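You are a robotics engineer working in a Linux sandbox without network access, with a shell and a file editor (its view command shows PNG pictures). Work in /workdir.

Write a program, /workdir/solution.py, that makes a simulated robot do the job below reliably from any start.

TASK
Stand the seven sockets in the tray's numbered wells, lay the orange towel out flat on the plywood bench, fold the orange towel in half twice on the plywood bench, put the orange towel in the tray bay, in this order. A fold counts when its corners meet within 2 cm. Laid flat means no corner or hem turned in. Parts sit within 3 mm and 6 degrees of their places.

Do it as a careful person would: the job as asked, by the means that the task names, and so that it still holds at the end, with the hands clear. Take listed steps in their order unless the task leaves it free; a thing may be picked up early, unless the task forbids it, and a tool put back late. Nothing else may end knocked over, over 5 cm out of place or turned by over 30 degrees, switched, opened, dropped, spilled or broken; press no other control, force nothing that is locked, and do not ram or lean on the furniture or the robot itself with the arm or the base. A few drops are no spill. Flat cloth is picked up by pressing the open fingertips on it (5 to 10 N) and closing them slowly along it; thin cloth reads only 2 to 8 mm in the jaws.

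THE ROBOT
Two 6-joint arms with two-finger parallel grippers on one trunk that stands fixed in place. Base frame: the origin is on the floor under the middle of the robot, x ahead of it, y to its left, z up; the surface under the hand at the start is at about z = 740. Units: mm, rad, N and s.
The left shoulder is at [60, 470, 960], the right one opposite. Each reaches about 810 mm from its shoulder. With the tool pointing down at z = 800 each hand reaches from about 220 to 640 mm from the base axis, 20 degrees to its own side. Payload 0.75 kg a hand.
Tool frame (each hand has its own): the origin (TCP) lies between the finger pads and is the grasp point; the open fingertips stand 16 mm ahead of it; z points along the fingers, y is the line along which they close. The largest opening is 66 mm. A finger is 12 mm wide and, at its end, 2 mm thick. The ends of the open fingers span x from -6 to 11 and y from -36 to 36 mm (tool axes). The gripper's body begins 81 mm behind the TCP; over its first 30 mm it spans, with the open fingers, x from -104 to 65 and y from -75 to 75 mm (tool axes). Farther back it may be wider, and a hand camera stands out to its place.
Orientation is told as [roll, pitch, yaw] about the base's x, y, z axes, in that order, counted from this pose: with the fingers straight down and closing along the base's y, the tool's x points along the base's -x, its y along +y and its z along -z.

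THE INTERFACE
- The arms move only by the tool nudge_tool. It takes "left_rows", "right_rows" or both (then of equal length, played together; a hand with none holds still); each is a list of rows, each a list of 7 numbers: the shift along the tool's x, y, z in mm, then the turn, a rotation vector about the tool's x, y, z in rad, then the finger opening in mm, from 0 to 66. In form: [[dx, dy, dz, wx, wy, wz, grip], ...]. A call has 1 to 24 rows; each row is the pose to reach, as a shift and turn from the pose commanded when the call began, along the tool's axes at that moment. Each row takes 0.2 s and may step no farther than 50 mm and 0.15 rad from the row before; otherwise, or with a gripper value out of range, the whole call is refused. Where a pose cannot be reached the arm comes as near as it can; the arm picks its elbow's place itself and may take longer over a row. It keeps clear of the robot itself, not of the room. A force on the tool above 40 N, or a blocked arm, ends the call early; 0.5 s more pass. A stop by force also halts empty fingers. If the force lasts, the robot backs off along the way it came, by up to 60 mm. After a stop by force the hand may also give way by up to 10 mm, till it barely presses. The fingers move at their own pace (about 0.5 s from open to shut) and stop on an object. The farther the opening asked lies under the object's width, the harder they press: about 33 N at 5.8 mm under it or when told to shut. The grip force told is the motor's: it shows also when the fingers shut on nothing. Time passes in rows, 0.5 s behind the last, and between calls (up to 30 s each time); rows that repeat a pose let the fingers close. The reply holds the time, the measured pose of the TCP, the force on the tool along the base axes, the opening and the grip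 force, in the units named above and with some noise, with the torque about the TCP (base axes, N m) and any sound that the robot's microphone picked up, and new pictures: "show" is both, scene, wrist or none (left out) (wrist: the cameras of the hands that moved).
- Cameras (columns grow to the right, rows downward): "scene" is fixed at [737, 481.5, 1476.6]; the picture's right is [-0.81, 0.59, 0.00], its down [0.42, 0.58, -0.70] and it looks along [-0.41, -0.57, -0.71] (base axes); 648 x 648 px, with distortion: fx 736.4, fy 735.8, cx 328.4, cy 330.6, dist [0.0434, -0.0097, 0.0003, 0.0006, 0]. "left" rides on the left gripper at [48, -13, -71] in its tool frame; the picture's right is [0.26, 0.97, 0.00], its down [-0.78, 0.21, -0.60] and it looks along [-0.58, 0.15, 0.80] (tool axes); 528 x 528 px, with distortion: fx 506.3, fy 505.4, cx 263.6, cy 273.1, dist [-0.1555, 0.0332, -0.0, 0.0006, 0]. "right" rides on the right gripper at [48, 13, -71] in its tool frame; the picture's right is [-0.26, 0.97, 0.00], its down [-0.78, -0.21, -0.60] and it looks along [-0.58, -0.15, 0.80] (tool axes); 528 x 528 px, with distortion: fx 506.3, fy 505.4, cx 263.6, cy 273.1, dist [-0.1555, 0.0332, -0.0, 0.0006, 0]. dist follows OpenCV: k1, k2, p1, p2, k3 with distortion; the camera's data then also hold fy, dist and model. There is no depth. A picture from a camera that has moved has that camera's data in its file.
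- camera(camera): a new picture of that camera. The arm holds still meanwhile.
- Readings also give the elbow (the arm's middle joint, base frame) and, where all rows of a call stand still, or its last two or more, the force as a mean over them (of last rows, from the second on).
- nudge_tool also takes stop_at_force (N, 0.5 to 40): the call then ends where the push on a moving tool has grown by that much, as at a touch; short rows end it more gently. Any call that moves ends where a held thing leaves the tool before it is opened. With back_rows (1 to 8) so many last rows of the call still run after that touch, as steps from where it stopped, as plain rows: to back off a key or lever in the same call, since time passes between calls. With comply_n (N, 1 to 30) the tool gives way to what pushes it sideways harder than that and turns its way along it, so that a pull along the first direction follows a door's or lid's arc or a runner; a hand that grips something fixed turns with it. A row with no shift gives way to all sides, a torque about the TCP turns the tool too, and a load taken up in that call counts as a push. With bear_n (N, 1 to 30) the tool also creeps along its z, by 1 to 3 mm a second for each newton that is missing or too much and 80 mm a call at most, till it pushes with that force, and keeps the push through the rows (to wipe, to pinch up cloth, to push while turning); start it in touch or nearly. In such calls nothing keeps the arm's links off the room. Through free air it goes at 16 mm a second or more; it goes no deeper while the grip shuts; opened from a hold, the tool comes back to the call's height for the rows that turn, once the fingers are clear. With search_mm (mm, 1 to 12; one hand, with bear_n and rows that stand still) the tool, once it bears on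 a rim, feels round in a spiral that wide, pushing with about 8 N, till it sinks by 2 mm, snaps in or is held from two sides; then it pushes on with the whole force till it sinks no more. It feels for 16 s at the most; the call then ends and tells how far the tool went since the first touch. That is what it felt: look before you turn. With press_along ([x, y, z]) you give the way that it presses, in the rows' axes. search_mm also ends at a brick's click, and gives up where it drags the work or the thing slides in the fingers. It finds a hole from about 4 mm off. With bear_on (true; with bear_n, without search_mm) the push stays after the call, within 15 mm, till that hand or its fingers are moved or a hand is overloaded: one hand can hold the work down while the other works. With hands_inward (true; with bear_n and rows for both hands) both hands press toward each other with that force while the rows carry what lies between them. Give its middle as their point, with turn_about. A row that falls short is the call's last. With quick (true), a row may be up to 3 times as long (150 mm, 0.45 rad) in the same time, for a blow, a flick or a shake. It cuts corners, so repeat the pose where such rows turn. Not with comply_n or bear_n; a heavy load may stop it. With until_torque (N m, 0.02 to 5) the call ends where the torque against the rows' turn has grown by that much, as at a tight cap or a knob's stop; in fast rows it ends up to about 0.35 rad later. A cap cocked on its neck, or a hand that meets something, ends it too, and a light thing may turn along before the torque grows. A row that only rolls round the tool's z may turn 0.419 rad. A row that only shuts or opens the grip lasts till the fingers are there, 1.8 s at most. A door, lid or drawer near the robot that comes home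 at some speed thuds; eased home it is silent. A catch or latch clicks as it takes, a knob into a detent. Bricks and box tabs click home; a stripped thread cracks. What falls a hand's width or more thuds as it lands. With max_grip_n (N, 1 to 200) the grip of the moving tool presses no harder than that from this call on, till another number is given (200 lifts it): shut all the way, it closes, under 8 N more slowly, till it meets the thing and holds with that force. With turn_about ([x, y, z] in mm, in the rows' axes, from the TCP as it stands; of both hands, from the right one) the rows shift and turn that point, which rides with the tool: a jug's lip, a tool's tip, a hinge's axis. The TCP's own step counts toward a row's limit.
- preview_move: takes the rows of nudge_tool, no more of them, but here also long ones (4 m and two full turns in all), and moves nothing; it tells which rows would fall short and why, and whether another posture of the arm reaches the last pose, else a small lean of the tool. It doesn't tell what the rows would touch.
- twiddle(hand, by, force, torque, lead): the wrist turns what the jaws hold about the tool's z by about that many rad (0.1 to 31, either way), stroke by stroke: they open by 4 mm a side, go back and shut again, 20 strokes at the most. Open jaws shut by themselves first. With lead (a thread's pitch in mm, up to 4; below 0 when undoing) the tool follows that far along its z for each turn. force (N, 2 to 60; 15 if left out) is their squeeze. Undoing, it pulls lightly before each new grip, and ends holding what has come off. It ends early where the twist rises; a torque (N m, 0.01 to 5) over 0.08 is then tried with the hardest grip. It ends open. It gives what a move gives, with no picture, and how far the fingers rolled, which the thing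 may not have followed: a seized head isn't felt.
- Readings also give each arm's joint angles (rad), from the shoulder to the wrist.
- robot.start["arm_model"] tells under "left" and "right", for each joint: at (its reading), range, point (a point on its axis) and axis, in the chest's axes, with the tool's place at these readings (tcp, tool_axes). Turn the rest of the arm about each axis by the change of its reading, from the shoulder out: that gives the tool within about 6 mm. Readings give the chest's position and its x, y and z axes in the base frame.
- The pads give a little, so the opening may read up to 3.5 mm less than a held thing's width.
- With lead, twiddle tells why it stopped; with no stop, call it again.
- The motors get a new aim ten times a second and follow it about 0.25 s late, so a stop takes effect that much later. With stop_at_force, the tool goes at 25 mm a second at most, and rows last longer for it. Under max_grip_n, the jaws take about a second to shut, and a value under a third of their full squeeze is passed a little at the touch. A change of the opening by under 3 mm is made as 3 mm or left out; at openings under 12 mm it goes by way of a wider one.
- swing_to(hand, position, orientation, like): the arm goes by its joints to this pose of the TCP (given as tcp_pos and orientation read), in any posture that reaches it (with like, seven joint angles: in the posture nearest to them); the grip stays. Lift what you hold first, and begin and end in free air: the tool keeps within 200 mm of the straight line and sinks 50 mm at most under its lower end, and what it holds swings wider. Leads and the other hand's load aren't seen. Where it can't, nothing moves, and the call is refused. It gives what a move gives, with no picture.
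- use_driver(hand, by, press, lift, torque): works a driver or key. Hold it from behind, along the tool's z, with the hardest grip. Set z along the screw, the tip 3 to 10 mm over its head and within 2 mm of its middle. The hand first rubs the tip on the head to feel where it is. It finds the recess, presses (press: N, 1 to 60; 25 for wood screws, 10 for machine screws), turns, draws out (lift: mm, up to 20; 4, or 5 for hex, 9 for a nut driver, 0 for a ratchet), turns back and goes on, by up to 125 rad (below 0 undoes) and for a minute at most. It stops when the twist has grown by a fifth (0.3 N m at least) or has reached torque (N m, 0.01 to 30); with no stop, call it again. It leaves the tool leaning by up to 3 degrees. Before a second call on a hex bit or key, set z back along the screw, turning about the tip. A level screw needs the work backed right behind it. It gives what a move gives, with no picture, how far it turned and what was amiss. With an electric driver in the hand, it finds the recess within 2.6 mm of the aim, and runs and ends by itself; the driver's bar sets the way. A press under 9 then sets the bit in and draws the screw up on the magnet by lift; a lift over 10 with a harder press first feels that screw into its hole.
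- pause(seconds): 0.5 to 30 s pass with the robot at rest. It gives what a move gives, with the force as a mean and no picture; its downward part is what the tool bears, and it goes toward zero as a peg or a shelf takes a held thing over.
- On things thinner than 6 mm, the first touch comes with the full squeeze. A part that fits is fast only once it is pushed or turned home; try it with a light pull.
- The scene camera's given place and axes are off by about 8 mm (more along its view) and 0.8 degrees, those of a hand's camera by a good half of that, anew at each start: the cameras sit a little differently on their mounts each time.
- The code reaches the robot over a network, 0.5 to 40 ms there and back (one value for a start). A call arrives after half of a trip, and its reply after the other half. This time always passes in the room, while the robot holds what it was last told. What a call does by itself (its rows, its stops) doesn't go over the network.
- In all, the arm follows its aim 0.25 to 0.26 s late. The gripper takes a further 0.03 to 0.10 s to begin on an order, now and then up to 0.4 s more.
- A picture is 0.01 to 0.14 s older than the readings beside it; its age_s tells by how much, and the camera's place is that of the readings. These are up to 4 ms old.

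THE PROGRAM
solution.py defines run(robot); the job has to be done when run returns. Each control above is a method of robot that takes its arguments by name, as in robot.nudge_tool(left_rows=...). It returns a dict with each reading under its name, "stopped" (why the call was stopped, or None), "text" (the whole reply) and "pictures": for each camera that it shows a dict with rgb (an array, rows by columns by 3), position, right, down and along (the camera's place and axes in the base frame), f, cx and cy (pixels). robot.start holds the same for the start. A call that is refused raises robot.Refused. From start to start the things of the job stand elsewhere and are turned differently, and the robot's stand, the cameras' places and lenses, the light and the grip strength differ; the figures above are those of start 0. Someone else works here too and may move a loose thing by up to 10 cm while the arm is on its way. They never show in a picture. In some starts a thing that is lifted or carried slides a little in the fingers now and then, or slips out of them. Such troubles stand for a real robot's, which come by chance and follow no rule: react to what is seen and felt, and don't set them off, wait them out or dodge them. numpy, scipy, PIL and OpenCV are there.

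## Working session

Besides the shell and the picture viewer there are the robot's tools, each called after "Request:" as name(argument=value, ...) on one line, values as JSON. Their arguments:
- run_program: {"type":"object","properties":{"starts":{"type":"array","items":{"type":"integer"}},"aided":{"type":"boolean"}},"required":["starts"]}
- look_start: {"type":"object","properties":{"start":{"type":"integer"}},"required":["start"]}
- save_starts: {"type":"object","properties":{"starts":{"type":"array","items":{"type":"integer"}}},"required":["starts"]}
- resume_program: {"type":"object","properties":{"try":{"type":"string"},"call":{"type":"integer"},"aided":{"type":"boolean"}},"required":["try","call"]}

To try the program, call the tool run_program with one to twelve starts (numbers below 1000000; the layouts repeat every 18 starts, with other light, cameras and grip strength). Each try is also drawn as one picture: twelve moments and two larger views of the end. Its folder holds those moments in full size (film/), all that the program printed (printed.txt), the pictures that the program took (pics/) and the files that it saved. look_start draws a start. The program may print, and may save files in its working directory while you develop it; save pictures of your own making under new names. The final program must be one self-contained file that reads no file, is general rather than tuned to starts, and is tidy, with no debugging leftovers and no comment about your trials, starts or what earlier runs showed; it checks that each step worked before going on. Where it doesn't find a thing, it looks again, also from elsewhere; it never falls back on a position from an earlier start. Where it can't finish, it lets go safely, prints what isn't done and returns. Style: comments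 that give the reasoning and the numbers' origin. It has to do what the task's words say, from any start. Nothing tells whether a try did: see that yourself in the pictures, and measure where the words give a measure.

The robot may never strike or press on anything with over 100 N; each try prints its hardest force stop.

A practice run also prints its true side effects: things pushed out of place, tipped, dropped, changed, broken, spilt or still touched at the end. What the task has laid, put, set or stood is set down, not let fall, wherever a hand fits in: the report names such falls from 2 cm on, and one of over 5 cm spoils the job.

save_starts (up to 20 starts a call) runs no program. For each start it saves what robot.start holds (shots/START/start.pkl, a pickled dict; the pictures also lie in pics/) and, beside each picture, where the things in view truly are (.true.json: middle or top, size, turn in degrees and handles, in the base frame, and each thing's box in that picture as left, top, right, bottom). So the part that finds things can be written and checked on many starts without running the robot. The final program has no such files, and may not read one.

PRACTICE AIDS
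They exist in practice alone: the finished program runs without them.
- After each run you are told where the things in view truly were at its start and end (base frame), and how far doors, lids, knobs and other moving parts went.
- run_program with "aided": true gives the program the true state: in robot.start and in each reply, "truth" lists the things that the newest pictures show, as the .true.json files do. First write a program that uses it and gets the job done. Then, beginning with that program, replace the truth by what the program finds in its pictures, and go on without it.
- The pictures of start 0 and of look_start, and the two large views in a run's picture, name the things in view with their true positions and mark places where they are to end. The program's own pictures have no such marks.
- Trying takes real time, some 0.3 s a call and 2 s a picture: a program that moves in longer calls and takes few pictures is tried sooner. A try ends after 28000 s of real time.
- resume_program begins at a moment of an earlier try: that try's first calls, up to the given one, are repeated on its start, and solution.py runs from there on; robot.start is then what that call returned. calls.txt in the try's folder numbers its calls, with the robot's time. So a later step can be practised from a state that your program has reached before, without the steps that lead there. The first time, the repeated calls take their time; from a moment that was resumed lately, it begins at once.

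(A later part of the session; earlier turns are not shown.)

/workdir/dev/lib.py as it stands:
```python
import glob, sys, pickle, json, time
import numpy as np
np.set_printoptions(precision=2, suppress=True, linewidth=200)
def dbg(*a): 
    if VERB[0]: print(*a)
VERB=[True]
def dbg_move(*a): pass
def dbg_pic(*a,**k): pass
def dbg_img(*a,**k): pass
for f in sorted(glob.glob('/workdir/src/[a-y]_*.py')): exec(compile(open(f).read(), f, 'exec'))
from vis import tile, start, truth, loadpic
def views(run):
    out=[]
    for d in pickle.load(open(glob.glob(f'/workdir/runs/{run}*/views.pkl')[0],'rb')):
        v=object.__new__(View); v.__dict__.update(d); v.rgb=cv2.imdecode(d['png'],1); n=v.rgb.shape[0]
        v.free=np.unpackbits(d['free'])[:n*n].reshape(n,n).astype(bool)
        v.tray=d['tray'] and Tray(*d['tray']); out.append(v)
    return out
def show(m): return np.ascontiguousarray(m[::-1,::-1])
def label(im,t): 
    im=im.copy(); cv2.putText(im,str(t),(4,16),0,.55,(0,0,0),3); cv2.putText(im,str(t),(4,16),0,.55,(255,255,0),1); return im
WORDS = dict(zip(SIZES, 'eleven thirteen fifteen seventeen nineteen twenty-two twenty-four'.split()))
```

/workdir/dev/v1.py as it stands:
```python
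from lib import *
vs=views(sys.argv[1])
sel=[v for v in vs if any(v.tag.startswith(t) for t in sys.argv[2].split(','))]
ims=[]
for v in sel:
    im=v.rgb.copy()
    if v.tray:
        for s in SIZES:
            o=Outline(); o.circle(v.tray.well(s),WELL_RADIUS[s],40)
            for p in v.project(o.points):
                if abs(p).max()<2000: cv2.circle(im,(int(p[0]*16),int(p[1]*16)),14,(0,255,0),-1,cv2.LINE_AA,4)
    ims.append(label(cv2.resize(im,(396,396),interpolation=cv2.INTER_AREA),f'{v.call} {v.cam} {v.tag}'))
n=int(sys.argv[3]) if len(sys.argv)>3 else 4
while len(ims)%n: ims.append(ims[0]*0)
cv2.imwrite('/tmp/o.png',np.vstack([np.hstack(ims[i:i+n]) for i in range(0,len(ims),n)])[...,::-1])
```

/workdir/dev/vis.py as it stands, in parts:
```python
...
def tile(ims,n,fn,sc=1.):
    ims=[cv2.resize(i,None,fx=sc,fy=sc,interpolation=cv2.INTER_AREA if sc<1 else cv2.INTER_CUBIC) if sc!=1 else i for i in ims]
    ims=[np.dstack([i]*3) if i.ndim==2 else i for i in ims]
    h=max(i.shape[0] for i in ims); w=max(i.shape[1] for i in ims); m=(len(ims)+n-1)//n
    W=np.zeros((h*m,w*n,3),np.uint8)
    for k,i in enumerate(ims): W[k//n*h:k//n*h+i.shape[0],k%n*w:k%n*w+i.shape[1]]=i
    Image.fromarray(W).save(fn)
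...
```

Request:
run_program(starts=[5,7,11,16], aided=true)

```text
start 5: the program ran to its end; ended at 204 s after 131 calls; force stops 0; side effects: none; picture: runs/009_start5/film.png
truly, at the start (base frame, mm): eleven millimetre socket middle [397.0, -36.0, 758.0], turned -58.0 degrees; thirteen millimetre socket middle [324.0, 151.0, 759.0], turned 146.0 degrees; fifteen millimetre socket middle [278.0, 187.0, 760.0], turned 63.0 degrees; seventeen millimetre socket middle [319.0, 313.0, 760.0], turned 11.0 degrees; nineteen millimetre socket middle [333.0, 208.0, 761.0], turned -94.0 degrees; twenty-two millimetre socket middle [314.0, 96.0, 762.0], turned -91.0 degrees; twenty-four millimetre socket middle [306.0, -30.0, 762.0], turned -78.0 degrees; orange towel middle [526.0, -178.0, 762.0], its own corners [[566.0, -189.0, 743.0], [585.0, -76.0, 743.0], [380.0, -226.0, 744.0], [587.0, -298.0, 743.0]], 26% lying open; plywood bench top [600.0, 10.0, 740.0], turned 90.0 degrees; tray bay top [527.0, 173.0, 748.0], turned -90.0 degrees; call-out tray middle [502.0, 173.0, 760.0], turned -90.0 degrees; red tape gun middle [459.0, 419.0, 769.0], turned 2.0 degrees
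truly, at the end (base frame, mm): eleven millimetre socket middle [337.0, 311.0, 811.0], turned -38.0 degrees; thirteen millimetre socket middle [336.0, 280.0, 811.0], turned 149.0 degrees; fifteen millimetre socket middle [336.0, 246.0, 812.0], turned 43.0 degrees; twenty-four millimetre socket middle [306.0, -30.0, 762.0], turned -78.0 degrees; orange towel middle [526.0, -178.0, 762.0], its own corners [[566.0, -189.0, 743.0], [585.0, -76.0, 743.0], [380.0, -226.0, 744.0], [587.0, -298.0, 743.0]], 26% lying open; plywood bench top [600.0, 10.0, 740.0], turned 90.0 degrees; tray bay top [452.0, 188.0, 769.0], turned -91.0 degrees; call-out tray middle [430.0, 188.0, 786.0], turned -91.0 degrees; blue t-shirt middle [476.0, -593.0, 768.0], its own corners (two of the hem, then the upper outer ends) [[391.0, -594.0, 741.0], [502.0, -556.0, 741.0], [375.0, -733.0, 748.0], [429.0, -472.0, 741.0]], the middle of its top edge [619.0, -657.0, 742.0], 21% lying open
truly, parts that move: brown carton back top flap turns from 90 (shut) to 0 (open) degrees: 0 at the start, 0 to 0 on the way, 0 at the end; brown carton back wall turns from 90 (shut) to 0 (open) degrees: 178 at the start, 178 to 178 on the way, 178 at the end; brown carton right wall turns from 90 (shut) to 0 (open) degrees: 2 at the start, 2 to 2 on the way, 2 at the end; brown carton right bottom flap turns from 90 (shut) to 0 (open) degrees: -0 at the start, -0 to -0 on the way, -0 at the end; brown carton back bottom flap turns from 90 (shut) to 0 (open) degrees: 0 at the start, 0 to 0 on the way, 0 at the end

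start 7: the program ran to its end; ended at 267 s after 155 calls; force stops 0; side effects: call tray is still touched; picture: runs/009_start7/film.png
truly, at the start (base frame, mm): eleven millimetre socket middle [296.0, -11.0, 758.0], turned 20.0 degrees; thirteen millimetre socket middle [345.0, -321.0, 759.0], turned 14.0 degrees; fifteen millimetre socket middle [342.0, 53.0, 760.0], turned 80.0 degrees; seventeen millimetre socket middle [289.0, 154.0, 760.0], turned -101.0 degrees; nineteen millimetre socket middle [296.0, 104.0, 761.0], turned 170.0 degrees; twenty-two millimetre socket middle [310.0, -58.0, 762.0], turned -64.0 degrees; twenty-four millimetre socket middle [311.0, -169.0, 762.0], turned 144.0 degrees; orange towel middle [505.0, -298.0, 760.0], its own corners [[544.0, -317.0, 743.0], [581.0, -206.0, 743.0], [344.0, -308.0, 743.0], [519.0, -434.0, 743.0]], 27% lying open; plywood bench top [600.0, -140.0, 740.0], turned 90.0 degrees; tray bay top [527.0, 23.0, 748.0], turned -90.0 degrees; call-out tray middle [502.0, 23.0, 760.0], turned -90.0 degrees; red tape gun middle [459.0, 269.0, 769.0], turned 2.0 degrees
truly, at the end (base frame, mm): eleven millimetre socket middle [385.0, 186.0, 767.0], turned 43.0 degrees; thirteen millimetre socket middle [383.0, 153.0, 767.0], turned 86.0 degrees; fifteen millimetre socket middle [381.0, 114.0, 772.0], turned 65.0 degrees; seventeen millimetre socket middle [378.0, 83.0, 780.0], turned -85.0 degrees; nineteen millimetre socket middle [300.0, -24.0, 754.0], turned 75.0 degrees; twenty-two millimetre socket middle [310.0, -58.0, 762.0], turned -64.0 degrees; twenty-four millimetre socket middle [311.0, -169.0, 762.0], turned 144.0 degrees; orange towel middle [505.0, -298.0, 760.0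], its own corners [[544.0, -317.0, 743.0], [581.0, -206.0, 743.0], [344.0, -308.0, 743.0], [519.0, -434.0, 743.0]], 27% lying open; plywood bench top [600.0, -140.0, 740.0], turned 90.0 degrees; tray bay top [501.0, 55.0, 748.0], turned -94.0 degrees; call-out tray middle [476.0, 57.0, 760.0], turned -94.0 degrees; red tape gun middle [459.0, 269.0, 769.0], turned 2.0 degrees
truly, parts that move: brown carton right wall turns from 90 (shut) to 0 (open) degrees: 2 at the start, 2 to 2 on the way, 2 at the end; brown carton back wall turns from 90 (shut) to 0 (open) degrees: 178 at the start, 178 to 178 on the way, 178 at the end; brown carton back top flap turns from 90 (shut) to 0 (open) degrees: 0 at the start, 0 to 0 on the way, 0 at the end; brown carton right bottom flap turns from 90 (shut) to 0 (open) degrees: -0 at the start, -0 to -0 on the way, -0 at the end; brown carton back bottom flap turns from 90 (shut) to 0 (open) degrees: 0 at the start, 0 to 0 on the way, 0 at the end; brown carton left wall turns from 90 (shut) to 0 (open) degrees: 2 at the start, 2 to 2 on the way, 2 at the end; brown carton right top flap turns from 90 (shut) to 0 (open) degrees: -0 at the start, -0 to -0 on the way, -0 at the end; brown carton left top flap turns from 90 (shut) to 0 (open) degrees: 0 at the start, 0 to 0 on the way, 0 at the end

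start 11: the program ran to its end; ended at 292 s after 186 calls; force stops 0; side effects: none; picture: runs/009_start11/film.png
truly, at the start (base frame, mm): eleven millimetre socket middle [373.0, 64.0, 758.0], turned -134.0 degrees; thirteen millimetre socket middle [321.0, -17.0, 759.0], turned 43.0 degrees; fifteen millimetre socket middle [348.0, 115.0, 760.0], turned 88.0 degrees; seventeen millimetre socket middle [387.0, 107.0, 760.0], turned 180.0 degrees; nineteen millimetre socket middle [349.0, 161.0, 761.0], turned 49.0 degrees; twenty-two millimetre socket middle [382.0, 5.0, 762.0], turned 97.0 degrees; twenty-four millimetre socket middle [386.0, -213.0, 762.0], turned 0.0 degrees; orange towel middle [527.0, -201.0, 762.0], its own corners [[557.0, -231.0, 743.0], [619.0, -133.0, 743.0], [378.0, -192.0, 744.0], [561.0, -327.0, 743.0]], 25% lying open; plywood bench top [650.0, -40.0, 740.0], turned 90.0 degrees; tray bay top [577.0, 123.0, 748.0], turned -90.0 degrees; call-out tray middle [552.0, 123.0, 760.0], turned -90.0 degrees; red tape gun middle [509.0, 369.0, 769.0], turned 2.0 degrees
truly, at the end (base frame, mm): eleven millimetre socket middle [456.0, 245.0, 766.0], turned -120.0 degrees; thirteen millimetre socket middle [448.0, 217.0, 772.0], turned 52.0 degrees; fifteen millimetre socket middle [455.0, 180.0, 768.0], turned 83.0 degrees; seventeen millimetre socket middle [454.0, 144.0, 768.0], turned 173.0 degrees; nineteen millimetre socket middle [453.0, 104.0, 769.0], turned 42.0 degrees; twenty-two millimetre socket middle [449.0, 66.0, 775.0], turned 94.0 degrees; twenty-four millimetre socket middle [391.0, -197.0, 762.0], turned 7.0 degrees; orange towel middle [527.0, -200.0, 761.0], its own corners [[557.0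, -231.0, 743.0], [619.0, -133.0, 743.0], [380.0, -170.0, 743.0], [560.0, -327.0, 743.0]], 25% lying open; plywood bench top [650.0, -40.0, 740.0], turned 90.0 degrees; tray bay top [579.0, 123.0, 748.0], turned -91.0 degrees; call-out tray middle [553.0, 123.0, 760.0], turned -91.0 degrees; brown carton right bottom flap middle [420.0, 540.0, 744.0], turned to -0.0 degrees (shut 90.0, open 0.0); red tape gun middle [509.0, 369.0, 769.0], turned 2.0 degrees; brown carton back bottom flap middle [416.0, 575.0, 751.0], turned to 0.0 degrees (shut 90.0, open 0.0)
truly, parts that move: brown carton right bottom flap turns from 90 (shut) to 0 (open) degrees: -0 at the start, -0 to -0 on the way, -0 at the end; brown carton back bottom flap turns from 90 (shut) to 0 (open) degrees: 0 at the start, 0 to 0 on the way, 0 at the end; brown carton right wall turns from 90 (shut) to 0 (open) degrees: 2 at the start, 2 to 2 on the way, 2 at the end; brown carton back wall turns from 90 (shut) to 0 (open) degrees: 178 at the start, 178 to 178 on the way, 178 at the end; brown carton back top flap turns from 90 (shut) to 0 (open) degrees: 0 at the start, 0 to 0 on the way, 0 at the end

start 16: the program ran to its end; ended at 210 s after 132 calls; force stops 0; side effects: none; picture: runs/009_start16/film.png
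truly, at the start (base frame, mm): eleven millimetre socket middle [304.0, 14.0, 758.0], turned -152.0 degrees; thirteen millimetre socket middle [381.0, -65.0, 759.0], turned -107.0 degrees; fifteen millimetre socket middle [328.0, 258.0, 760.0], turned -125.0 degrees; seventeen millimetre socket middle [331.0, 199.0, 760.0], turned 32.0 degrees; nineteen millimetre socket middle [292.0, 139.0, 761.0], turned 61.0 degrees; twenty-two millimetre socket middle [440.0, -87.0, 762.0], turned -82.0 degrees; twenty-four millimetre socket middle [323.0, -68.0, 762.0], turned -69.0 degrees; orange towel middle [515.0, -188.0, 758.0], its own corners [[561.0, -195.0, 743.0], [587.0, -86.0, 743.0], [370.0, -212.0, 744.0], [558.0, -349.0, 743.0]], 31% lying open; plywood bench top [600.0, -40.0, 740.0], turned 90.0 degrees; tray bay top [527.0, 123.0, 748.0], turned -90.0 degrees; call-out tray middle [502.0, 123.0, 760.0], turned -90.0 degrees
truly, at the end (base frame, mm): eleven millimetre socket middle [398.0, 243.0, 766.0], turned -124.0 degrees; thirteen millimetre socket middle [398.0, 213.0, 767.0], turned -75.0 degrees; fifteen millimetre socket middle [397.0, 179.0, 768.0], turned -105.0 degrees; seventeen millimetre socket middle [400.0, 139.0, 773.0], turned 29.0 degrees; nineteen millimetre socket middle [292.0, 139.0, 761.0], turned 61.0 degrees; twenty-two millimetre socket middle [440.0, -87.0, 762.0], turned -82.0 degrees; twenty-four millimetre socket middle [323.0, -68.0, 762.0], turned -69.0 degrees; orange towel middle [515.0, -188.0, 758.0], its own corners [[561.0, -195.0, 743.0], [587.0, -86.0, 743.0], [370.0, -212.0, 744.0], [558.0, -349.0, 743.0]], 31% lying open; plywood bench top [600.0, -40.0, 740.0], turned 90.0 degrees; tray bay top [522.0, 123.0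, 748.0], turned -90.0 degrees; call-out tray middle [496.0, 123.0, 760.0], turned -90.0 degrees; red tape gun middle [459.0, 369.0, 769.0], turned 2.0 degrees; brown carton right bottom flap middle [370.0, 540.0, 744.0], turned to -0.0 degrees (shut 90.0, open 0.0); brown carton back bottom flap middle [366.0, 575.0, 751.0], turned to 0.0 degrees (shut 90.0, open 0.0); brown carton right wall middle [455.0, 540.0, 744.0], turned to 2.0 degrees (shut 90.0, open 0.0); brown carton back wall middle [455.0, 575.0, 751.0], turned to 178.0 degrees (shut 90.0, open 0.0)
truly, parts that move: brown carton right bottom flap turns from 90 (shut) to 0 (open) degrees: -0 at the start, -0 to -0 on the way, -0 at the end; brown carton back bottom flap turns from 90 (shut) to 0 (open) degrees: 0 at the start, 0 to 0 on the way, 0 at the end; brown carton right wall turns from 90 (shut) to 0 (open) degrees: 2 at the start, 2 to 2 on the way, 2 at the end; brown carton back wall turns from 90 (shut) to 0 (open) degrees: 178 at the start, 178 to 178 on the way, 178 at the end; brown carton right top flap turns from 90 (shut) to 0 (open) degrees: -0 at the start, -0 to -0 on the way, -0 at the end
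```

```bash
cd /workdir/runs; grep -v "   mv" 009_start5/log.txt | cut -c1-200 | head -50; grep -A22 "SIZE 11" 009_start5/log.txt | cut -c1-420
```

```text
[2 2s] tray 0.38 [487.  180.5 740. ] 0.00
[22 35s] fingers left [ 0.9 -0.  -8.5] 65 0.37 0.12
[36 63s] fingers right [-8.  -3.7  5.5] 65 1.07 0.11
[36 63s] calibrated [505.2 166.4 740. ] -0.00 [1.3 0.9 0.6 1.  0.9 0.7 1.3 1.2 0.3 1.3 0.9 0.3 1.4 0.8 1. ] ['l', 'l', 'l', 'l', 'l', 'l', 'l', 'l', 'l', 'r', 'r', 'r', 'r', 'r', 'r']
[36 63s] left [ 0.8  0.4  0.3 -4.1 -0.9  0.3] [ 4.8 -0.5  1.   2.9 -0.3 -0.4] [ 0.2  0.1 -0. ]
[36 63s] right [ 0.9 -0.1  0.  -3.9 -0.4  4.1] [ 4.3 -0.2 -0.3 -2.9  0.3 -3.1] [ 0.1  0.6 -0.1]
[36 63s] CHECKPOINT cal 36
[45 80s] SIZE 11 left 0.20
[50 87s] pick err [ 1.6 -1.2 -0.5]
[52 88s] hold [ 7.9 -0.9 36.4] 15.40
[59 95s] place err [-0.7  0.3 -0.7]
[60 113s] bottom [  3.7   0.1 -15.3]
[62 115s] opened [  5.1  -1.5 -15.4]
[65 118s] RESULT 11 [1.  1.3 3.8] 0 [748.0, 785.0]
[65 118s] SIZE 13 left 0.00
[70 123s] pick err [ 0.2 -0.2 -0.3]
[72 124s] hold [-0.6 -0.1 37.2] 15.90
[79 130s] place err [-0.6  0.5 -0.4]
[80 138s] bottom [  4.2   0.6 -13.5]
[82 140s] opened [  4.3   0.5 -13.4]
[85 142s] RESULT 13 [1.  1.4 4.8] 0 [748.0, 786.0]
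[85 142s] SIZE 15 left 0.00
[90 147s] pick err [ 0.6 -1.2 -0.4]
[92 148s] hold [ 1.1  0.5 37.2] 21.20
[99 154s] place err [-0.2  0.4  0.3]
[100 162s] bottom [  4.6  -0.3 -13.1]
[102 163s] opened [  4.7  -0.3 -13.1]
[105 165s] RESULT 15 [0.  1.5 5.8] 0 [748.0, 787.0]
[105 165s] SIZE 17 left 0.00
[110 170s] pick err [ 0.9 -0.8  1.4]
[112 171s] hold [ 0.9 -0.  39.1] 23.50
[119 178s] place err [ 2.1 -2.9  2.8]
[120 185s] bottom [  0.8   2.5 -37.7]
[122 191s] opened [  1.2   2.6 -36.7]
[125 198s] RESULT 17 [-57.6  90.8  -2.2] 0 [740.0, 780.0]
[125 198s] SIZE 19 left 0.00
[127 200s] MOVED [ 71.9 -15.3   0. ]
[127 200s] SIZE 22 left 0.00
[129 202s] MOVED [ 71.9 -15.3   0. ]
[129 202s] SIZE 24 left 0.00
[131 204s] MOVED [ 71.9 -15.3   0. ]
[131 204s] real time 186.66
[45 80s] SIZE 11 left 0.20
[46 84s]    mv l tip [394.2 -36.7 816.3] goal-p [ 0.3  1.7 -5.3] rot [ 0.1  0.1 -0. ] F [-0.4  1.3  0.8] gap 66.10  
[48 85s]    mv l tip [396.6 -37.6 791.8] goal-p [ 0.3  1.4 -3.7] rot [ 0.1  0.3 -0.2] F [-0.3  1.3  1.7] gap 29.90  
[49 86s]    mv l tip [396.5 -37.7 773.3] goal-p [ 2.1 -1.6 -1.3] rot [-0.6 -0.1  0.2] F [-1.9  4.5  0.3] gap 29.90  
[50 87s]    mv l tip [401.6 -44.4 761.5] goal-p [ 0.6 -0.5 -0.8] rot [-0.5 -0.   0.3] F [-1.9  2.6  0.7] gap 29.90  
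[50 87s] pick err [ 1.6 -1.2 -0.5]
[51 88s]    mv l tip [402.  -44.6 761.6] goal-p [ 0.2 -0.4 -0.9] rot [-0.5  0.   0.1] F [-2.7  3.9  1.2] gap 15.40  
[52 88s] hold [ 7.9 -0.9 36.4] 15.40
[53 89s]    mv l tip [399.1 -41.8 810. ] goal-p [ 2.7 -2.8 20.6] rot [-1.7 -1.   0. ] F [-0.7  0.7 -1.9] gap 15.40  
[54 92s]    mv l tip [414.7 283.  820.2] goal-p [-4.1  3.6 -4.3] rot [ 0.5  0.4 -0. ] F [-0.5 -0.1  1.3] gap 15.40  
[56 92s]    mv l tip [410.2 285.7 805.1] goal-p [-3.8  4.6 -5.7] rot [ 0.6  0.4 -0.2] F [ 0.5 -0.2  1.1] gap 15.40  
[57 94s]    mv l tip [409.2 286.3 794.2] goal-p [-2.5  5.  -6.1] rot [ 0.7  0.6 -0. ] F [ 0.3 -0.8  1.2] gap 15.40  
[58 94s]    mv l tip [407.8 288.3 786.5] goal-p [ 0.   3.5 -3.9] rot [ 0.4 -0.1  0.1] F [-1.5  0.   0.8] gap 15.40  
[59 95s]    mv l tip [409.7 287.  785.1] goal-p [ 0.7  3.2 -3.3] rot [ 0.4 -0.3  0.2] F [-0.2  0.1  1.3] gap 15.40  
[59 95s] place err [-0.7  0.3 -0.7]
[60 113s]    mv l tip [414.3 286.8 768.5] goal-p [-3.9  3.5 13.4] rot [ 0.3 -0.3  0.3] F [-4.3  2.8 11.1] gap 15.40  ['the left tool went since the first touch: [2.3, 0.4, -2.0]']
[60 113s] bottom [  3.7   0.1 -15.3]
[62 115s]    mv l tip [415.4 285.2 768.4] goal-p [-1.   1.4  0.1] rot [0.3 0.5 0.3] F [ 0.4 -0.3  1.8] gap 22.60  
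[62 115s] opened [  5.1  -1.5 -15.4]
[63 116s]    mv l tip [403.8 290.1 814. ] goal-p [0.8 1.8 8.4] rot [ 0.   0.2 -0.4] F [ 2.9 -1.8 -0.3] gap 22.60  
[64 118s]    mv l tip [402.1 291.1 814.3] goal-p [2.5 0.8 8.1] rot [-0.4 -0.1 -0.4] F [ 2.2 -1.  -1.2] gap 66.10  
[65 118s] RESULT 11 [1.  1.3 3.8] 0 [748.0, 785.0]
[65 118s] SIZE 13 left 0.00
```

View /workdir/runs/009_start5/film.png

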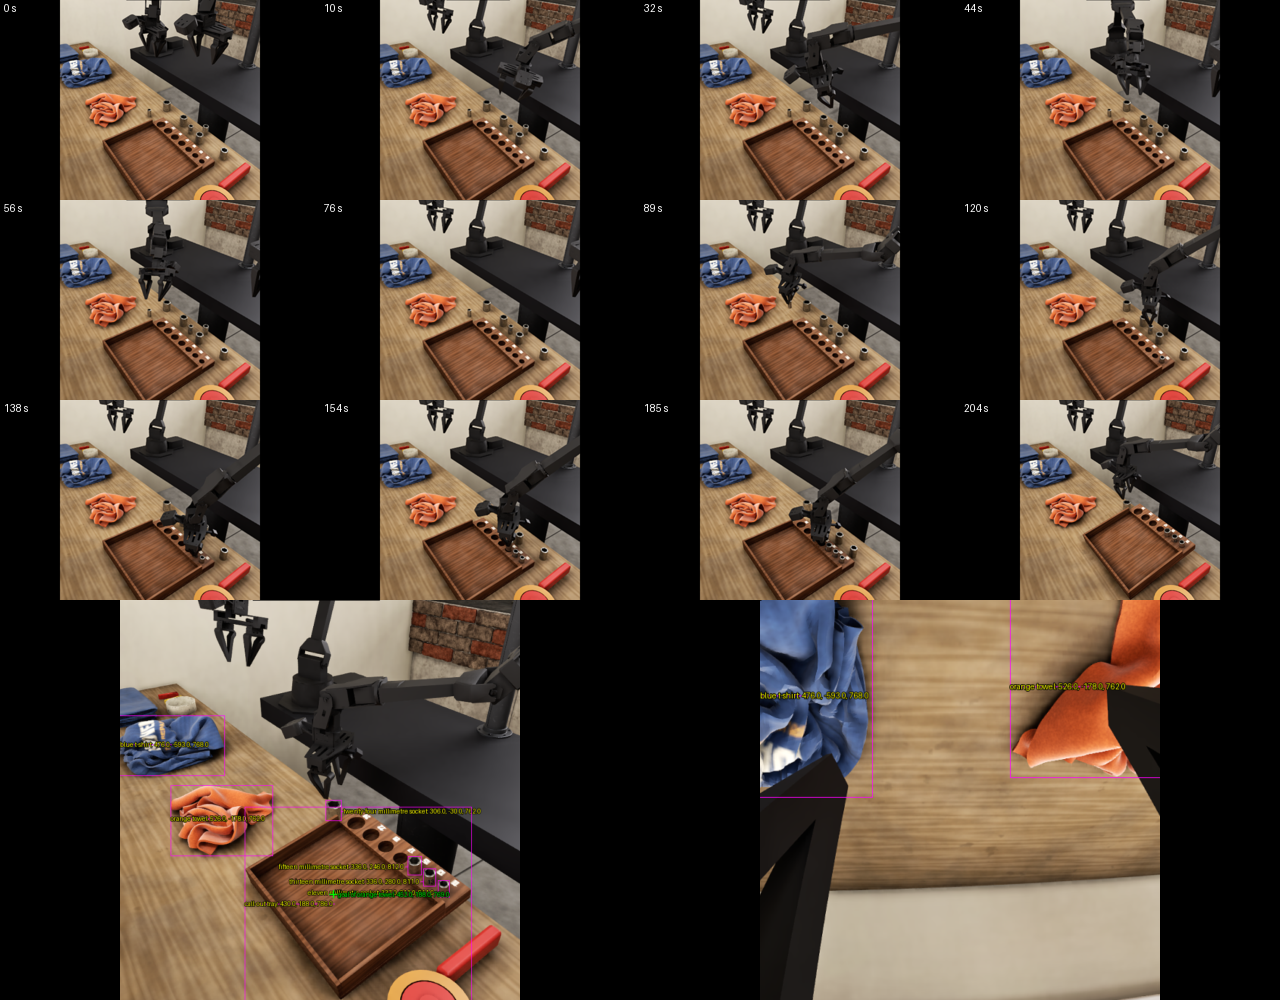

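```bash
cd /workdir/runs; grep -A22 "SIZE 17" 009_start5/log.txt | cut -c1-420; cd ../dev; python3 v1.py 009_start5 pre17,grip17,high17,in17,done17,high15,in15,done15 4; for s in 7 11 16; do echo; grep -E "SIZE|err|bottom|RESULT|since|MOVED" ../runs/009_start$s/log.txt | sed 's/mv . tip.*F /F/' | cut -c1-230; done
```

```text
[105 165s] SIZE 17 left 0.00
[106 167s]    mv l tip [327.4 305.4 816.5] goal-p [-4.3  1.7 -4.5] rot [0.6 0.8 0.1] F [0.7 0.  1.2] gap 66.10  
[108 168s]    mv l tip [321.9 307.8 794. ] goal-p [-3.3  1.2 -4.5] rot [0.6 0.9 0. ] F [0.8 0.1 1.3] gap 38.90  
[109 169s]    mv l tip [322.5 306.6 775.3] goal-p [-2.9  1.9 -3.7] rot [ 0.7  0.8 -0. ] F [ 0.2 -0.8  0.7] gap 38.90  
[110 170s]    mv l tip [323.8 306.5 763.4] goal-p [-3.8  2.8 -5.1] rot [ 0.6  0.8 -0.1] F [-0.2 -0.2  1.9] gap 38.90  
[110 170s] pick err [ 0.9 -0.8  1.4]
[111 171s]    mv l tip [323.7 306.8 763.1] goal-p [-3.7  2.5 -4.8] rot [ 0.6  0.8 -0.1] F [-0.4  0.   8.1] gap 23.50  
[112 171s] hold [ 0.9 -0.  39.1] 23.50
[113 172s]    mv l tip [318.2 312.8 822.3] goal-p [ 1.4 -3.3  6. ] rot [-0.1 -0.6  0.2] F [-1.   0.1 -3.4] gap 21.50  
[114 174s]    mv l tip [393.1 209.4 837. ] goal-p [ 13.8 -24.7 -19.7] rot [ 0.   0.2 -3.4] F [-0.2  1.  -0.2] gap 0.00 stopped in row 4 (left hand): the held thing left the tool; the commanded pose is now the measured one ['stopped in row 4 (left hand): the held thing left the tool; the commanded pose is now the measured one']
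[116 176s]    mv l tip [405.4 187.4 807.1] goal-p [ 1.5 -2.7 -1.8] rot [-0.  -0.1 -0.2] F [-2.1  1.5  1.1] gap 0.00  
[117 176s]    mv l tip [407.2 185.1 794.9] goal-p [ 1.  -3.  -1.4] rot [-0.2 -0.3 -0.3] F [-3.1  2.9  1.1] gap 0.00  
[118 177s]    mv l tip [408.  182.6 791.3] goal-p [ 0.  -0.9 -2.4] rot [-0.1 -0.  -0.2] F [-1.9  1.2  0.9] gap 0.00  
[119 178s]    mv l tip [409.2 181.7 790.1] goal-p [-2.1  2.  -5.2] rot [ 0.3  0.6 -0. ] F [ 1.1 -0.3  1. ] gap 0.00  
[119 178s] place err [ 2.1 -2.9  2.8]
[120 185s]    mv l tip [407.4 187.2 747.6] goal-p [-0.3 -3.3 37.3] rot [-0.2  0.6 -0.3] F [-1.5  0.7  0.5] gap 0.00 stopped in row 3 (left hand): it sank and bears again, or is held from two sides; the commanded pose is now the measured one ['the left tool went since the first touch: [-2.5, 4.7, -6.7]', 'stopped in row 3 (left hand): it sank and bears again, or is held from two sides; the commanded pose is now the me
[120 185s] bottom [  0.8   2.5 -37.7]
[122 191s]    mv l tip [407.8 187.3 748.6] goal-p [-0.4 -0.1 -1. ] rot [-0.   0.   0.1] F [-3.5  3.   1.5] gap 4.90  
[122 191s] opened [  1.2   2.6 -36.7]
[123 192s]    mv l tip [400.7 192.8 785.5] goal-p [ 6.1 -5.3 17.1] rot [-1.4 -2.  -0.3] F [ 0.6 -0.4 -9.7] gap 8.70  
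[124 198s]    mv l tip [402.4 191.2 789.1] goal-p [ 4.5 -3.7 13.5] rot [-1.3 -1.7 -0.1] F [ 0.2  0.3 -9.7] gap 9.00  
[125 198s] RESULT 17 [-57.6  90.8  -2.2] 0 [740.0, 780.0]
[125 198s] SIZE 19 left 0.00

[47 81s] SIZE 11 left 0.00
[52 88s] pick err [-0.5  1.8 -1.3]
[61 96s] place err [-0.3  0.7 -1.1]
[62 114s]    F[3.4 0.7 6.7] gap 13.60  ['the left tool went since the first touch: [-0.2, 0.7, -0.2]']
[62 114s] bottom [  1.5   0.2 -13.9]
[67 118s] RESULT 11 [1.  1.3 3.8] 0 [748.0, 785.0]
[67 118s] SIZE 13 right 0.50
[73 126s] pick err [ 0.2 -0.3 -0.2]
[82 135s] place err [-0.2 -1.  -1.1]
[83 139s]    F[-2.2 -3.4  0.2] gap 16.30 stopped in row 3 (right hand): it sank and bears again, or is held from two sides; the commanded pose is now the measured one ['the right tool went since the first touch: [1.7, 1.1, -14.1]'
[83 139s] bottom [  2.7   2.3 -13.6]
[88 142s] RESULT 13 [-1.  -0.5  4.8] 0 [748.0, 786.0]
[88 142s] SIZE 15 left 0.00
[94 152s] pick err [ 2.5 -3.7  4.3]
[103 159s] place err [ 0.3  1.3 -1. ]
[104 176s]    F[-4.7  2.3  7.7] gap 18.70  ['the left tool went since the first touch: [1.0, -1.6, -2.7]']
[104 176s] bottom [ 1.4 -0.5 -1.7]
[109 180s] RESULT 15 [ 4.  -7.5 11.8] 43 [749.0, 799.0]
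[109 180s] SIZE 17 left 0.00
[114 185s] pick err [-1.9  0.3 -1.7]
[123 193s] place err [ 0.1 -2.4  1.3]
[124 210s]    F[ 8.1 -6.8  6.9] gap 23.80  ['the left tool went since the first touch: [-1.8, -0.5, -1.5]']
[124 210s] bottom [-2.5 -2.8 -0.2]
[129 214s] RESULT 17 [-7.   0.5 19.8] 26 [756.0, 808.0]
[129 214s] SIZE 19 left 0.10
[134 219s] pick err [-2.   3.8 -4. ]
[143 226s] place err [0.7 0.4 0.1]
[144 246s]    F[ 1.8 -3.2  5.8] gap 0.00  ['the left tool went since the first touch: [-0.4, -1.2, 0.0]']
[144 246s] bottom [  0.7  -1.  -31.9]
[149 259s] RESULT 19 [-87.1 -45.4  -8.2] 90 [736.0, 771.0]
[149 259s] SIZE 22 right 0.00
[152 263s] MOVED [ 26. -34.   0.]
[152 263s] SIZE 24 right 0.00
[155 267s] MOVED [ 26. -34.   0.]

[45 79s] SIZE 11 left 0.00
[50 85s] pick err [-0.8 -0.8  0.2]
[59 93s] place err [ 0.3 -0.5  1. ]
[60 104s]    F[-1.6  0.6  4.2] gap 13.60 stopped in row 3 (left hand): it sank and bears again, or is held from two sides; the commanded pose is now the measured one ['the left tool went since the first touch: [0.2, 4.1, -15.1]', 
[60 104s] bottom [  1.8   3.1 -14.8]
[65 107s] RESULT 11 [1.  1.3 3.8] 0 [748.0, 785.0]
[65 107s] SIZE 13 left 0.00
[70 113s] pick err [-0.1  0.4  0.8]
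[79 121s] place err [ 0.2 -0.9  0.7]
[80 138s]    F[2.  3.1 9. ] gap 15.90  ['the left tool went since the first touch: [0.2, 1.6, -0.3]']
[80 138s] bottom [1.6 0.1 0.1]
[85 141s] RESULT 13 [-7.   5.4 10.8] 53 [751.0, 795.0]
[85 141s] SIZE 15 left 0.00
[90 146s] pick err [ 0.   1.6 -0.7]
[99 154s] place err [-1.4 -0.5 -0.8]
[100 161s]    F[-0.6  1.4  6.7] gap 20.80 stopped in row 3 (left hand): it sank and bears again, or is held from two sides; the commanded pose is now the measured one ['the left tool went since the first touch: [3.7, 0.5, -14.2]',
[100 161s] bottom [  2.4  -0.3 -14.1]
[105 164s] RESULT 15 [-0.   0.5  5.8] 0 [748.0, 787.0]
[105 164s] SIZE 17 left 0.00
[110 169s] pick err [1.7 0.7 1. ]
[119 176s] place err [-0.7  0.8 -3.2]
[120 194s]    F[ 2.4 -2.3  6. ] gap 23.90  ['the left tool went since the first touch: [0.2, -0.1, -0.9]']
[120 194s] bottom [  0.1   0.4 -14.7]
[125 197s] RESULT 17 [-0.   1.5  5.8] 0 [748.0, 788.0]
[125 197s] SIZE 19 left 0.00
[130 202s] pick err [0.6 0.6 0.3]
[139 210s] place err [-1.7  0.1  0. ]
[140 217s]    F[-1.1  0.9 -0.5] gap 26.80 stopped in row 3 (left hand): it sank and bears again, or is held from two sides; the commanded pose is now the measured one ['the left tool went since the first touch: [6.7, -2.9, -8.2]',
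[140 217s] bottom [ 6.3 -3.9 -7.6]
[145 220s] RESULT 19 [ 5.  -2.5 13.8] 25 [751.0, 801.0]
[145 220s] SIZE 22 left 0.00
[150 225s] pick err [ 1.1 -0.3  0.1]
[159 232s] place err [-1.3 -1.3  0.3]
[160 250s]    F[ 0.3  2.2 10.2] gap 30.20  ['the left tool went since the first touch: [4.6, -1.9, -3.0]']
[160 250s] bottom [ 4.6 -4.2 -2.1]
[165 253s] RESULT 22 [-6.   6.6 12.8] 47 [745.0, 805.0]
[165 253s] SIZE 24 right 0.20
[171 261s] pick err [-0.3 -0.7 -0. ]
[180 269s] place err [-1.3 -1.2 -2.5]
[181 289s]    F[-3.2 -5.4  8.6] gap 0.00  ['the right tool went since the first touch: [0.1, -1.2, 0.0]']
[181 289s] bottom [ -1.2   0.9 -38. ]
[186 292s] RESULT 24 [ -62.9 -208.8   -0.2] 0 [740.0, 785.0]

[45 80s] SIZE 11 left 0.00
[50 86s] pick err [-0.  -1.2  0.2]
[59 94s] place err [ 1.9 -1.3  0.9]
[60 99s]    F[-1.   0.3  5.2] gap 13.60 stopped in row 3 (left hand): it sank and bears again, or is held from two sides; the commanded pose is now the measured one ['the left tool went since the first touch: [-1.1, 0.0, -14.2]', 
[60 99s] bottom [  3.2  -1.  -13.2]
[65 103s] RESULT 11 [-1.  -0.7  3.8] 0 [748.0, 785.0]
[65 103s] SIZE 13 left 0.30
[70 109s] pick err [ 1.2 -0.5 -0.3]
[79 117s] place err [-0.6 -1.2  0.3]
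[80 135s]    F[ 7.2 -2.2  6.8] gap 16.00  ['the left tool went since the first touch: [0.0, -0.3, 0.0]']
[80 135s] bottom [  0.8  -1.3 -13.3]
[85 138s] RESULT 13 [1.  0.5 4.8] 0 [748.0, 786.0]
[85 138s] SIZE 15 left 0.00
[90 144s] pick err [ 1.3 -0.1  0.5]
[99 151s] place err [-0.2  1.   0.6]
[100 170s]    F[ 5.7 -3.3  7.7] gap 18.40  ['the left tool went since the first touch: [-0.2, 0.7, 0.2]']
[100 170s] bottom [  1.5   0.1 -13.5]
[105 173s] RESULT 15 [-1.   0.5  5.8] 0 [748.0, 787.0]
[105 173s] SIZE 17 left 0.00
[110 177s] pick err [-0.7 -0.2 -0.9]
[119 185s] place err [-0.2 -0.8  0.5]
[120 198s]    F[-0.8  1.3  1.8] gap 24.00 stopped in row 3 (left hand): it sank and bears again, or is held from two sides; the commanded pose is now the measured one ['the left tool went since the first touch: [-2.1, -2.1, -11.2]
[120 198s] bottom [ -1.2  -2.7 -10. ]
[125 201s] RESULT 17 [ 3.  -2.5 10.8] 16 [749.0, 797.0]
[125 201s] SIZE 19 left 0.00
[127 203s] MOVED [6. 0. 0.]
[127 203s] SIZE 22 right 0.30
[130 208s] MOVED [6. 0. 0.]
[130 208s] SIZE 24 right 0.10
[132 210s] MOVED [6. 0. 0.]
```

View /tmp/o.png

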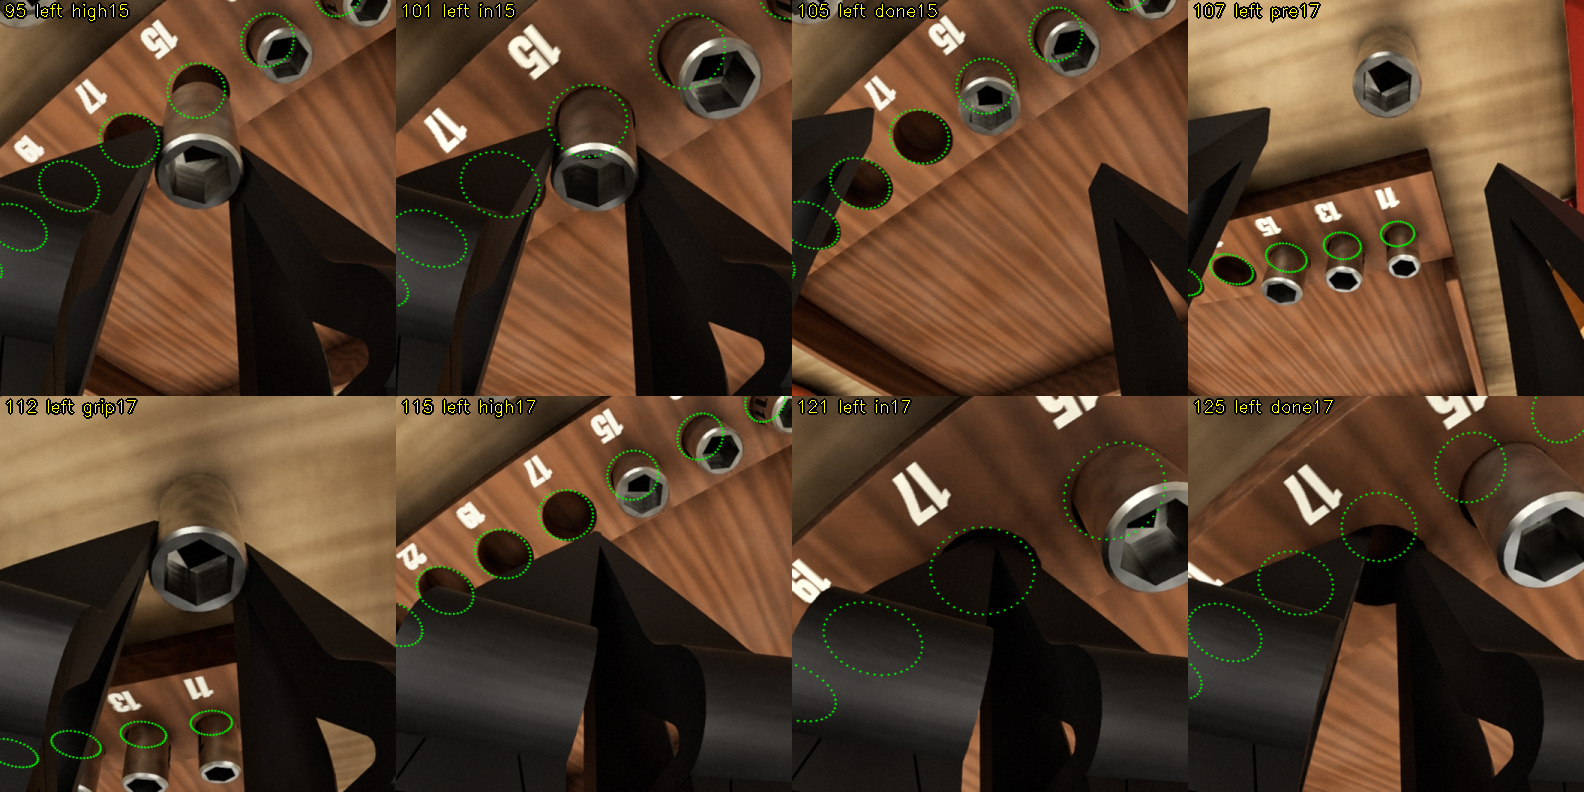

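```bash
cd /workdir/runs; for s in 5 7 11 16; do awk '/SIZE/{printf "\n%s %s %s: ",$4,$5,$6} /pick err/{f=4; printf "%s ", substr($0,index($0,"err"))} /mv/{if(f>0){match($0,/F .*gap [0-9.]+/); printf "| %s ", substr($0,RSTART,RLENGTH); f--}}' 009_start$s/log.txt; done; cd ../dev; cat > v2.py <<'E'
from lib import *
ims=[]
for s in (5,7,11,16):
    for v in views(f'009_start{s}'):
        if v.tag.startswith('grip'):
            ims.append(label(v.rgb[60:360,130:430],f'{s} {v.tag} {v.cam[0]} {v.poses[v.cam][2]}'))
tile(ims,5,'/tmp/o.png')
E
python3 v2.py
```

```text
11 left 0.20: err [ 1.6 -1.2 -0.5] | F [-2.7  3.9  1.2] gap 15.40 | F [-0.7  0.7 -1.9] gap 15.40 | F [-0.5 -0.1  1.3] gap 15.40 | F [ 0.5 -0.2  1.1] gap 15.40 
13 left 0.00: err [ 0.2 -0.2 -0.3] | F [1.3 1.4 4.3] gap 15.90 | F [ 0.1  0.9 -2.3] gap 15.90 | F [ 1.  -1.7  0.5] gap 15.90 | F [-0.7 -0.2  0.6] gap 15.90 
15 left 0.00: err [ 0.6 -1.2 -0.4] | F [-0.1  1.3  4.9] gap 21.20 | F [ 0.  -0.2 -3.6] gap 21.20 | F [-2.4  2.8 -1.5] gap 21.20 | F [-1.2  0.8 -0.2] gap 21.20 
17 left 0.00: err [ 0.9 -0.8  1.4] | F [-0.4  0.   8.1] gap 23.50 | F [-1.   0.1 -3.4] gap 21.50 | F [-0.2  1.  -0.2] gap 0.00 | F [-2.1  1.5  1.1] gap 0.00 
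19 left 0.00: 
22 left 0.00: 
24 left 0.00: 
11 left 0.00: err [-0.5  1.8 -1.3] | F [-0.4  0.9  4.7] gap 13.60 | F [ 0.2 -1.2 -2.3] gap 13.60 | F [ 0.6 -0.2  0.1] gap 13.60 | F [-0.4 -0.1  0.2] gap 13.60 
13 right 0.50: err [ 0.2 -0.3 -0.2] | F [-1.2 -2.   2.7] gap 16.70 | F [ 0.8 -1.7 -2.2] gap 16.70 | F [-2.4 -4.   0.3] gap 16.70 | F [-4.3 -4.9 -0.3] gap 16.70 
15 left 0.00: err [ 2.5 -3.7  4.3] | F [ 0.4 -0.4  7.4] gap 18.70 | F [ 0.4 -0.1 -2.5] gap 18.70 | F [-1.3 -0.4 -0.4] gap 18.70 | F [-1.3  1.6  1.2] gap 18.70 
17 left 0.00: err [-1.9  0.3 -1.7] | F [-0.7 -0.4  4.9] gap 23.80 | F [ 0.3 -0.1 -3.1] gap 23.80 | F [-2.2  1.2  5. ] gap 23.80 | F [-2.1 -0.3  2.1] gap 23.80 
19 left 0.10: err [-2.   3.8 -4. ] | F [-1.   2.4 -0.6] gap 26.90 | F [ 0.2  0.2 -3.3] gap 26.90 | F [ 2.2 -2.3  0.3] gap 0.00 | F [-2.2  4.1  1.1] gap 0.00 
22 right 0.00: 
24 right 0.00: 
11 left 0.00: err [-0.8 -0.8  0.2] | F [-0.3 -1.4  5.6] gap 13.80 | F [ 0.1  0.3 -3.1] gap 13.80 | F [0.7 0.4 1. ] gap 13.80 | F [-0.1  0.9  0.9] gap 13.80 
13 left 0.00: err [-0.1  0.4  0.8] | F [ 1.4 -1.4  4.3] gap 17.50 | F [-0.7  0.9 -0.8] gap 17.40 | F [ 1.  -0.6  0.2] gap 17.40 | F [ 0.5 -0.1  0.5] gap 17.40 
15 left 0.00: err [ 0.   1.6 -0.7] | F [0.  0.1 1.6] gap 20.80 | F [ 0.1 -0.2 -3. ] gap 20.80 | F [-1.9  1.6  0.2] gap 20.80 | F [-0.2 -0.4  0.6] gap 20.80 
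17 left 0.00: err [1.7 0.7 1. ] | F [-1.7  0.9  3.3] gap 24.00 | F [ 0.  -0.2 -3.2] gap 24.00 | F [-2.1  1.9 -1. ] gap 24.00 | F [0.2 1.  0.3] gap 24.00 
19 left 0.00: err [0.6 0.6 0.3] | F [ 0.9 -0.2  7.9] gap 26.90 | F [-0.1 -0.5 -3.4] gap 26.90 | F [-3.9  3.4 -1.1] gap 26.90 | F [-0.3  0.9 -1.3] gap 26.90 
22 left 0.00: err [ 1.1 -0.3  0.1] | F [-2.9  4.3  3.1] gap 30.60 | F [ 0.4 -0.9 -4. ] gap 30.60 | F [ 0.1 -0.7 -2.6] gap 30.60 | F [-2.6  3.6 -1. ] gap 30.60 
24 right 0.20: err [-0.3 -0.7 -0. ] | F [-2.5 -2.2  0.5] gap 0.00 | F [-0.3  0.2 -1.5] gap 0.00 | F [-3.3 -3.9  0. ] gap 0.00 | F [-2.5 -3.4  1. ] gap 0.00 
11 left 0.00: err [-0.  -1.2  0.2] | F [-0.9 -0.5  5.3] gap 13.60 | F [ 0.1  0.5 -2.3] gap 13.60 | F [0.9 0.  0.2] gap 13.60 | F [ 0.3 -0.6  0.5] gap 13.60 
13 left 0.30: err [ 1.2 -0.5 -0.3] | F [-2.5  5.4  1.6] gap 16.00 | F [ 0.7  0.1 -2. ] gap 16.00 | F [ 0.1 -0.9  0.8] gap 16.00 | F [0.2 1.3 0.8] gap 16.00 
15 left 0.00: err [ 1.3 -0.1  0.5] | F [ 0.3 -1.1 11.3] gap 18.40 | F [-0.7  0.1 -2.1] gap 18.40 | F [-2.   2.   0.1] gap 18.40 | F [-2.5  2.   0. ] gap 18.40 
17 left 0.00: err [-0.7 -0.2 -0.9] | F [ 1.  -1.2  6.9] gap 24.00 | F [-0.1 -1.2 -2. ] gap 24.00 | F [-2.3  2.  -0.8] gap 24.00 | F [-1.9  1.6 -0.5] gap 24.00 
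19 left 0.00: 
22 right 0.30: 
24 right 0.10: 
```

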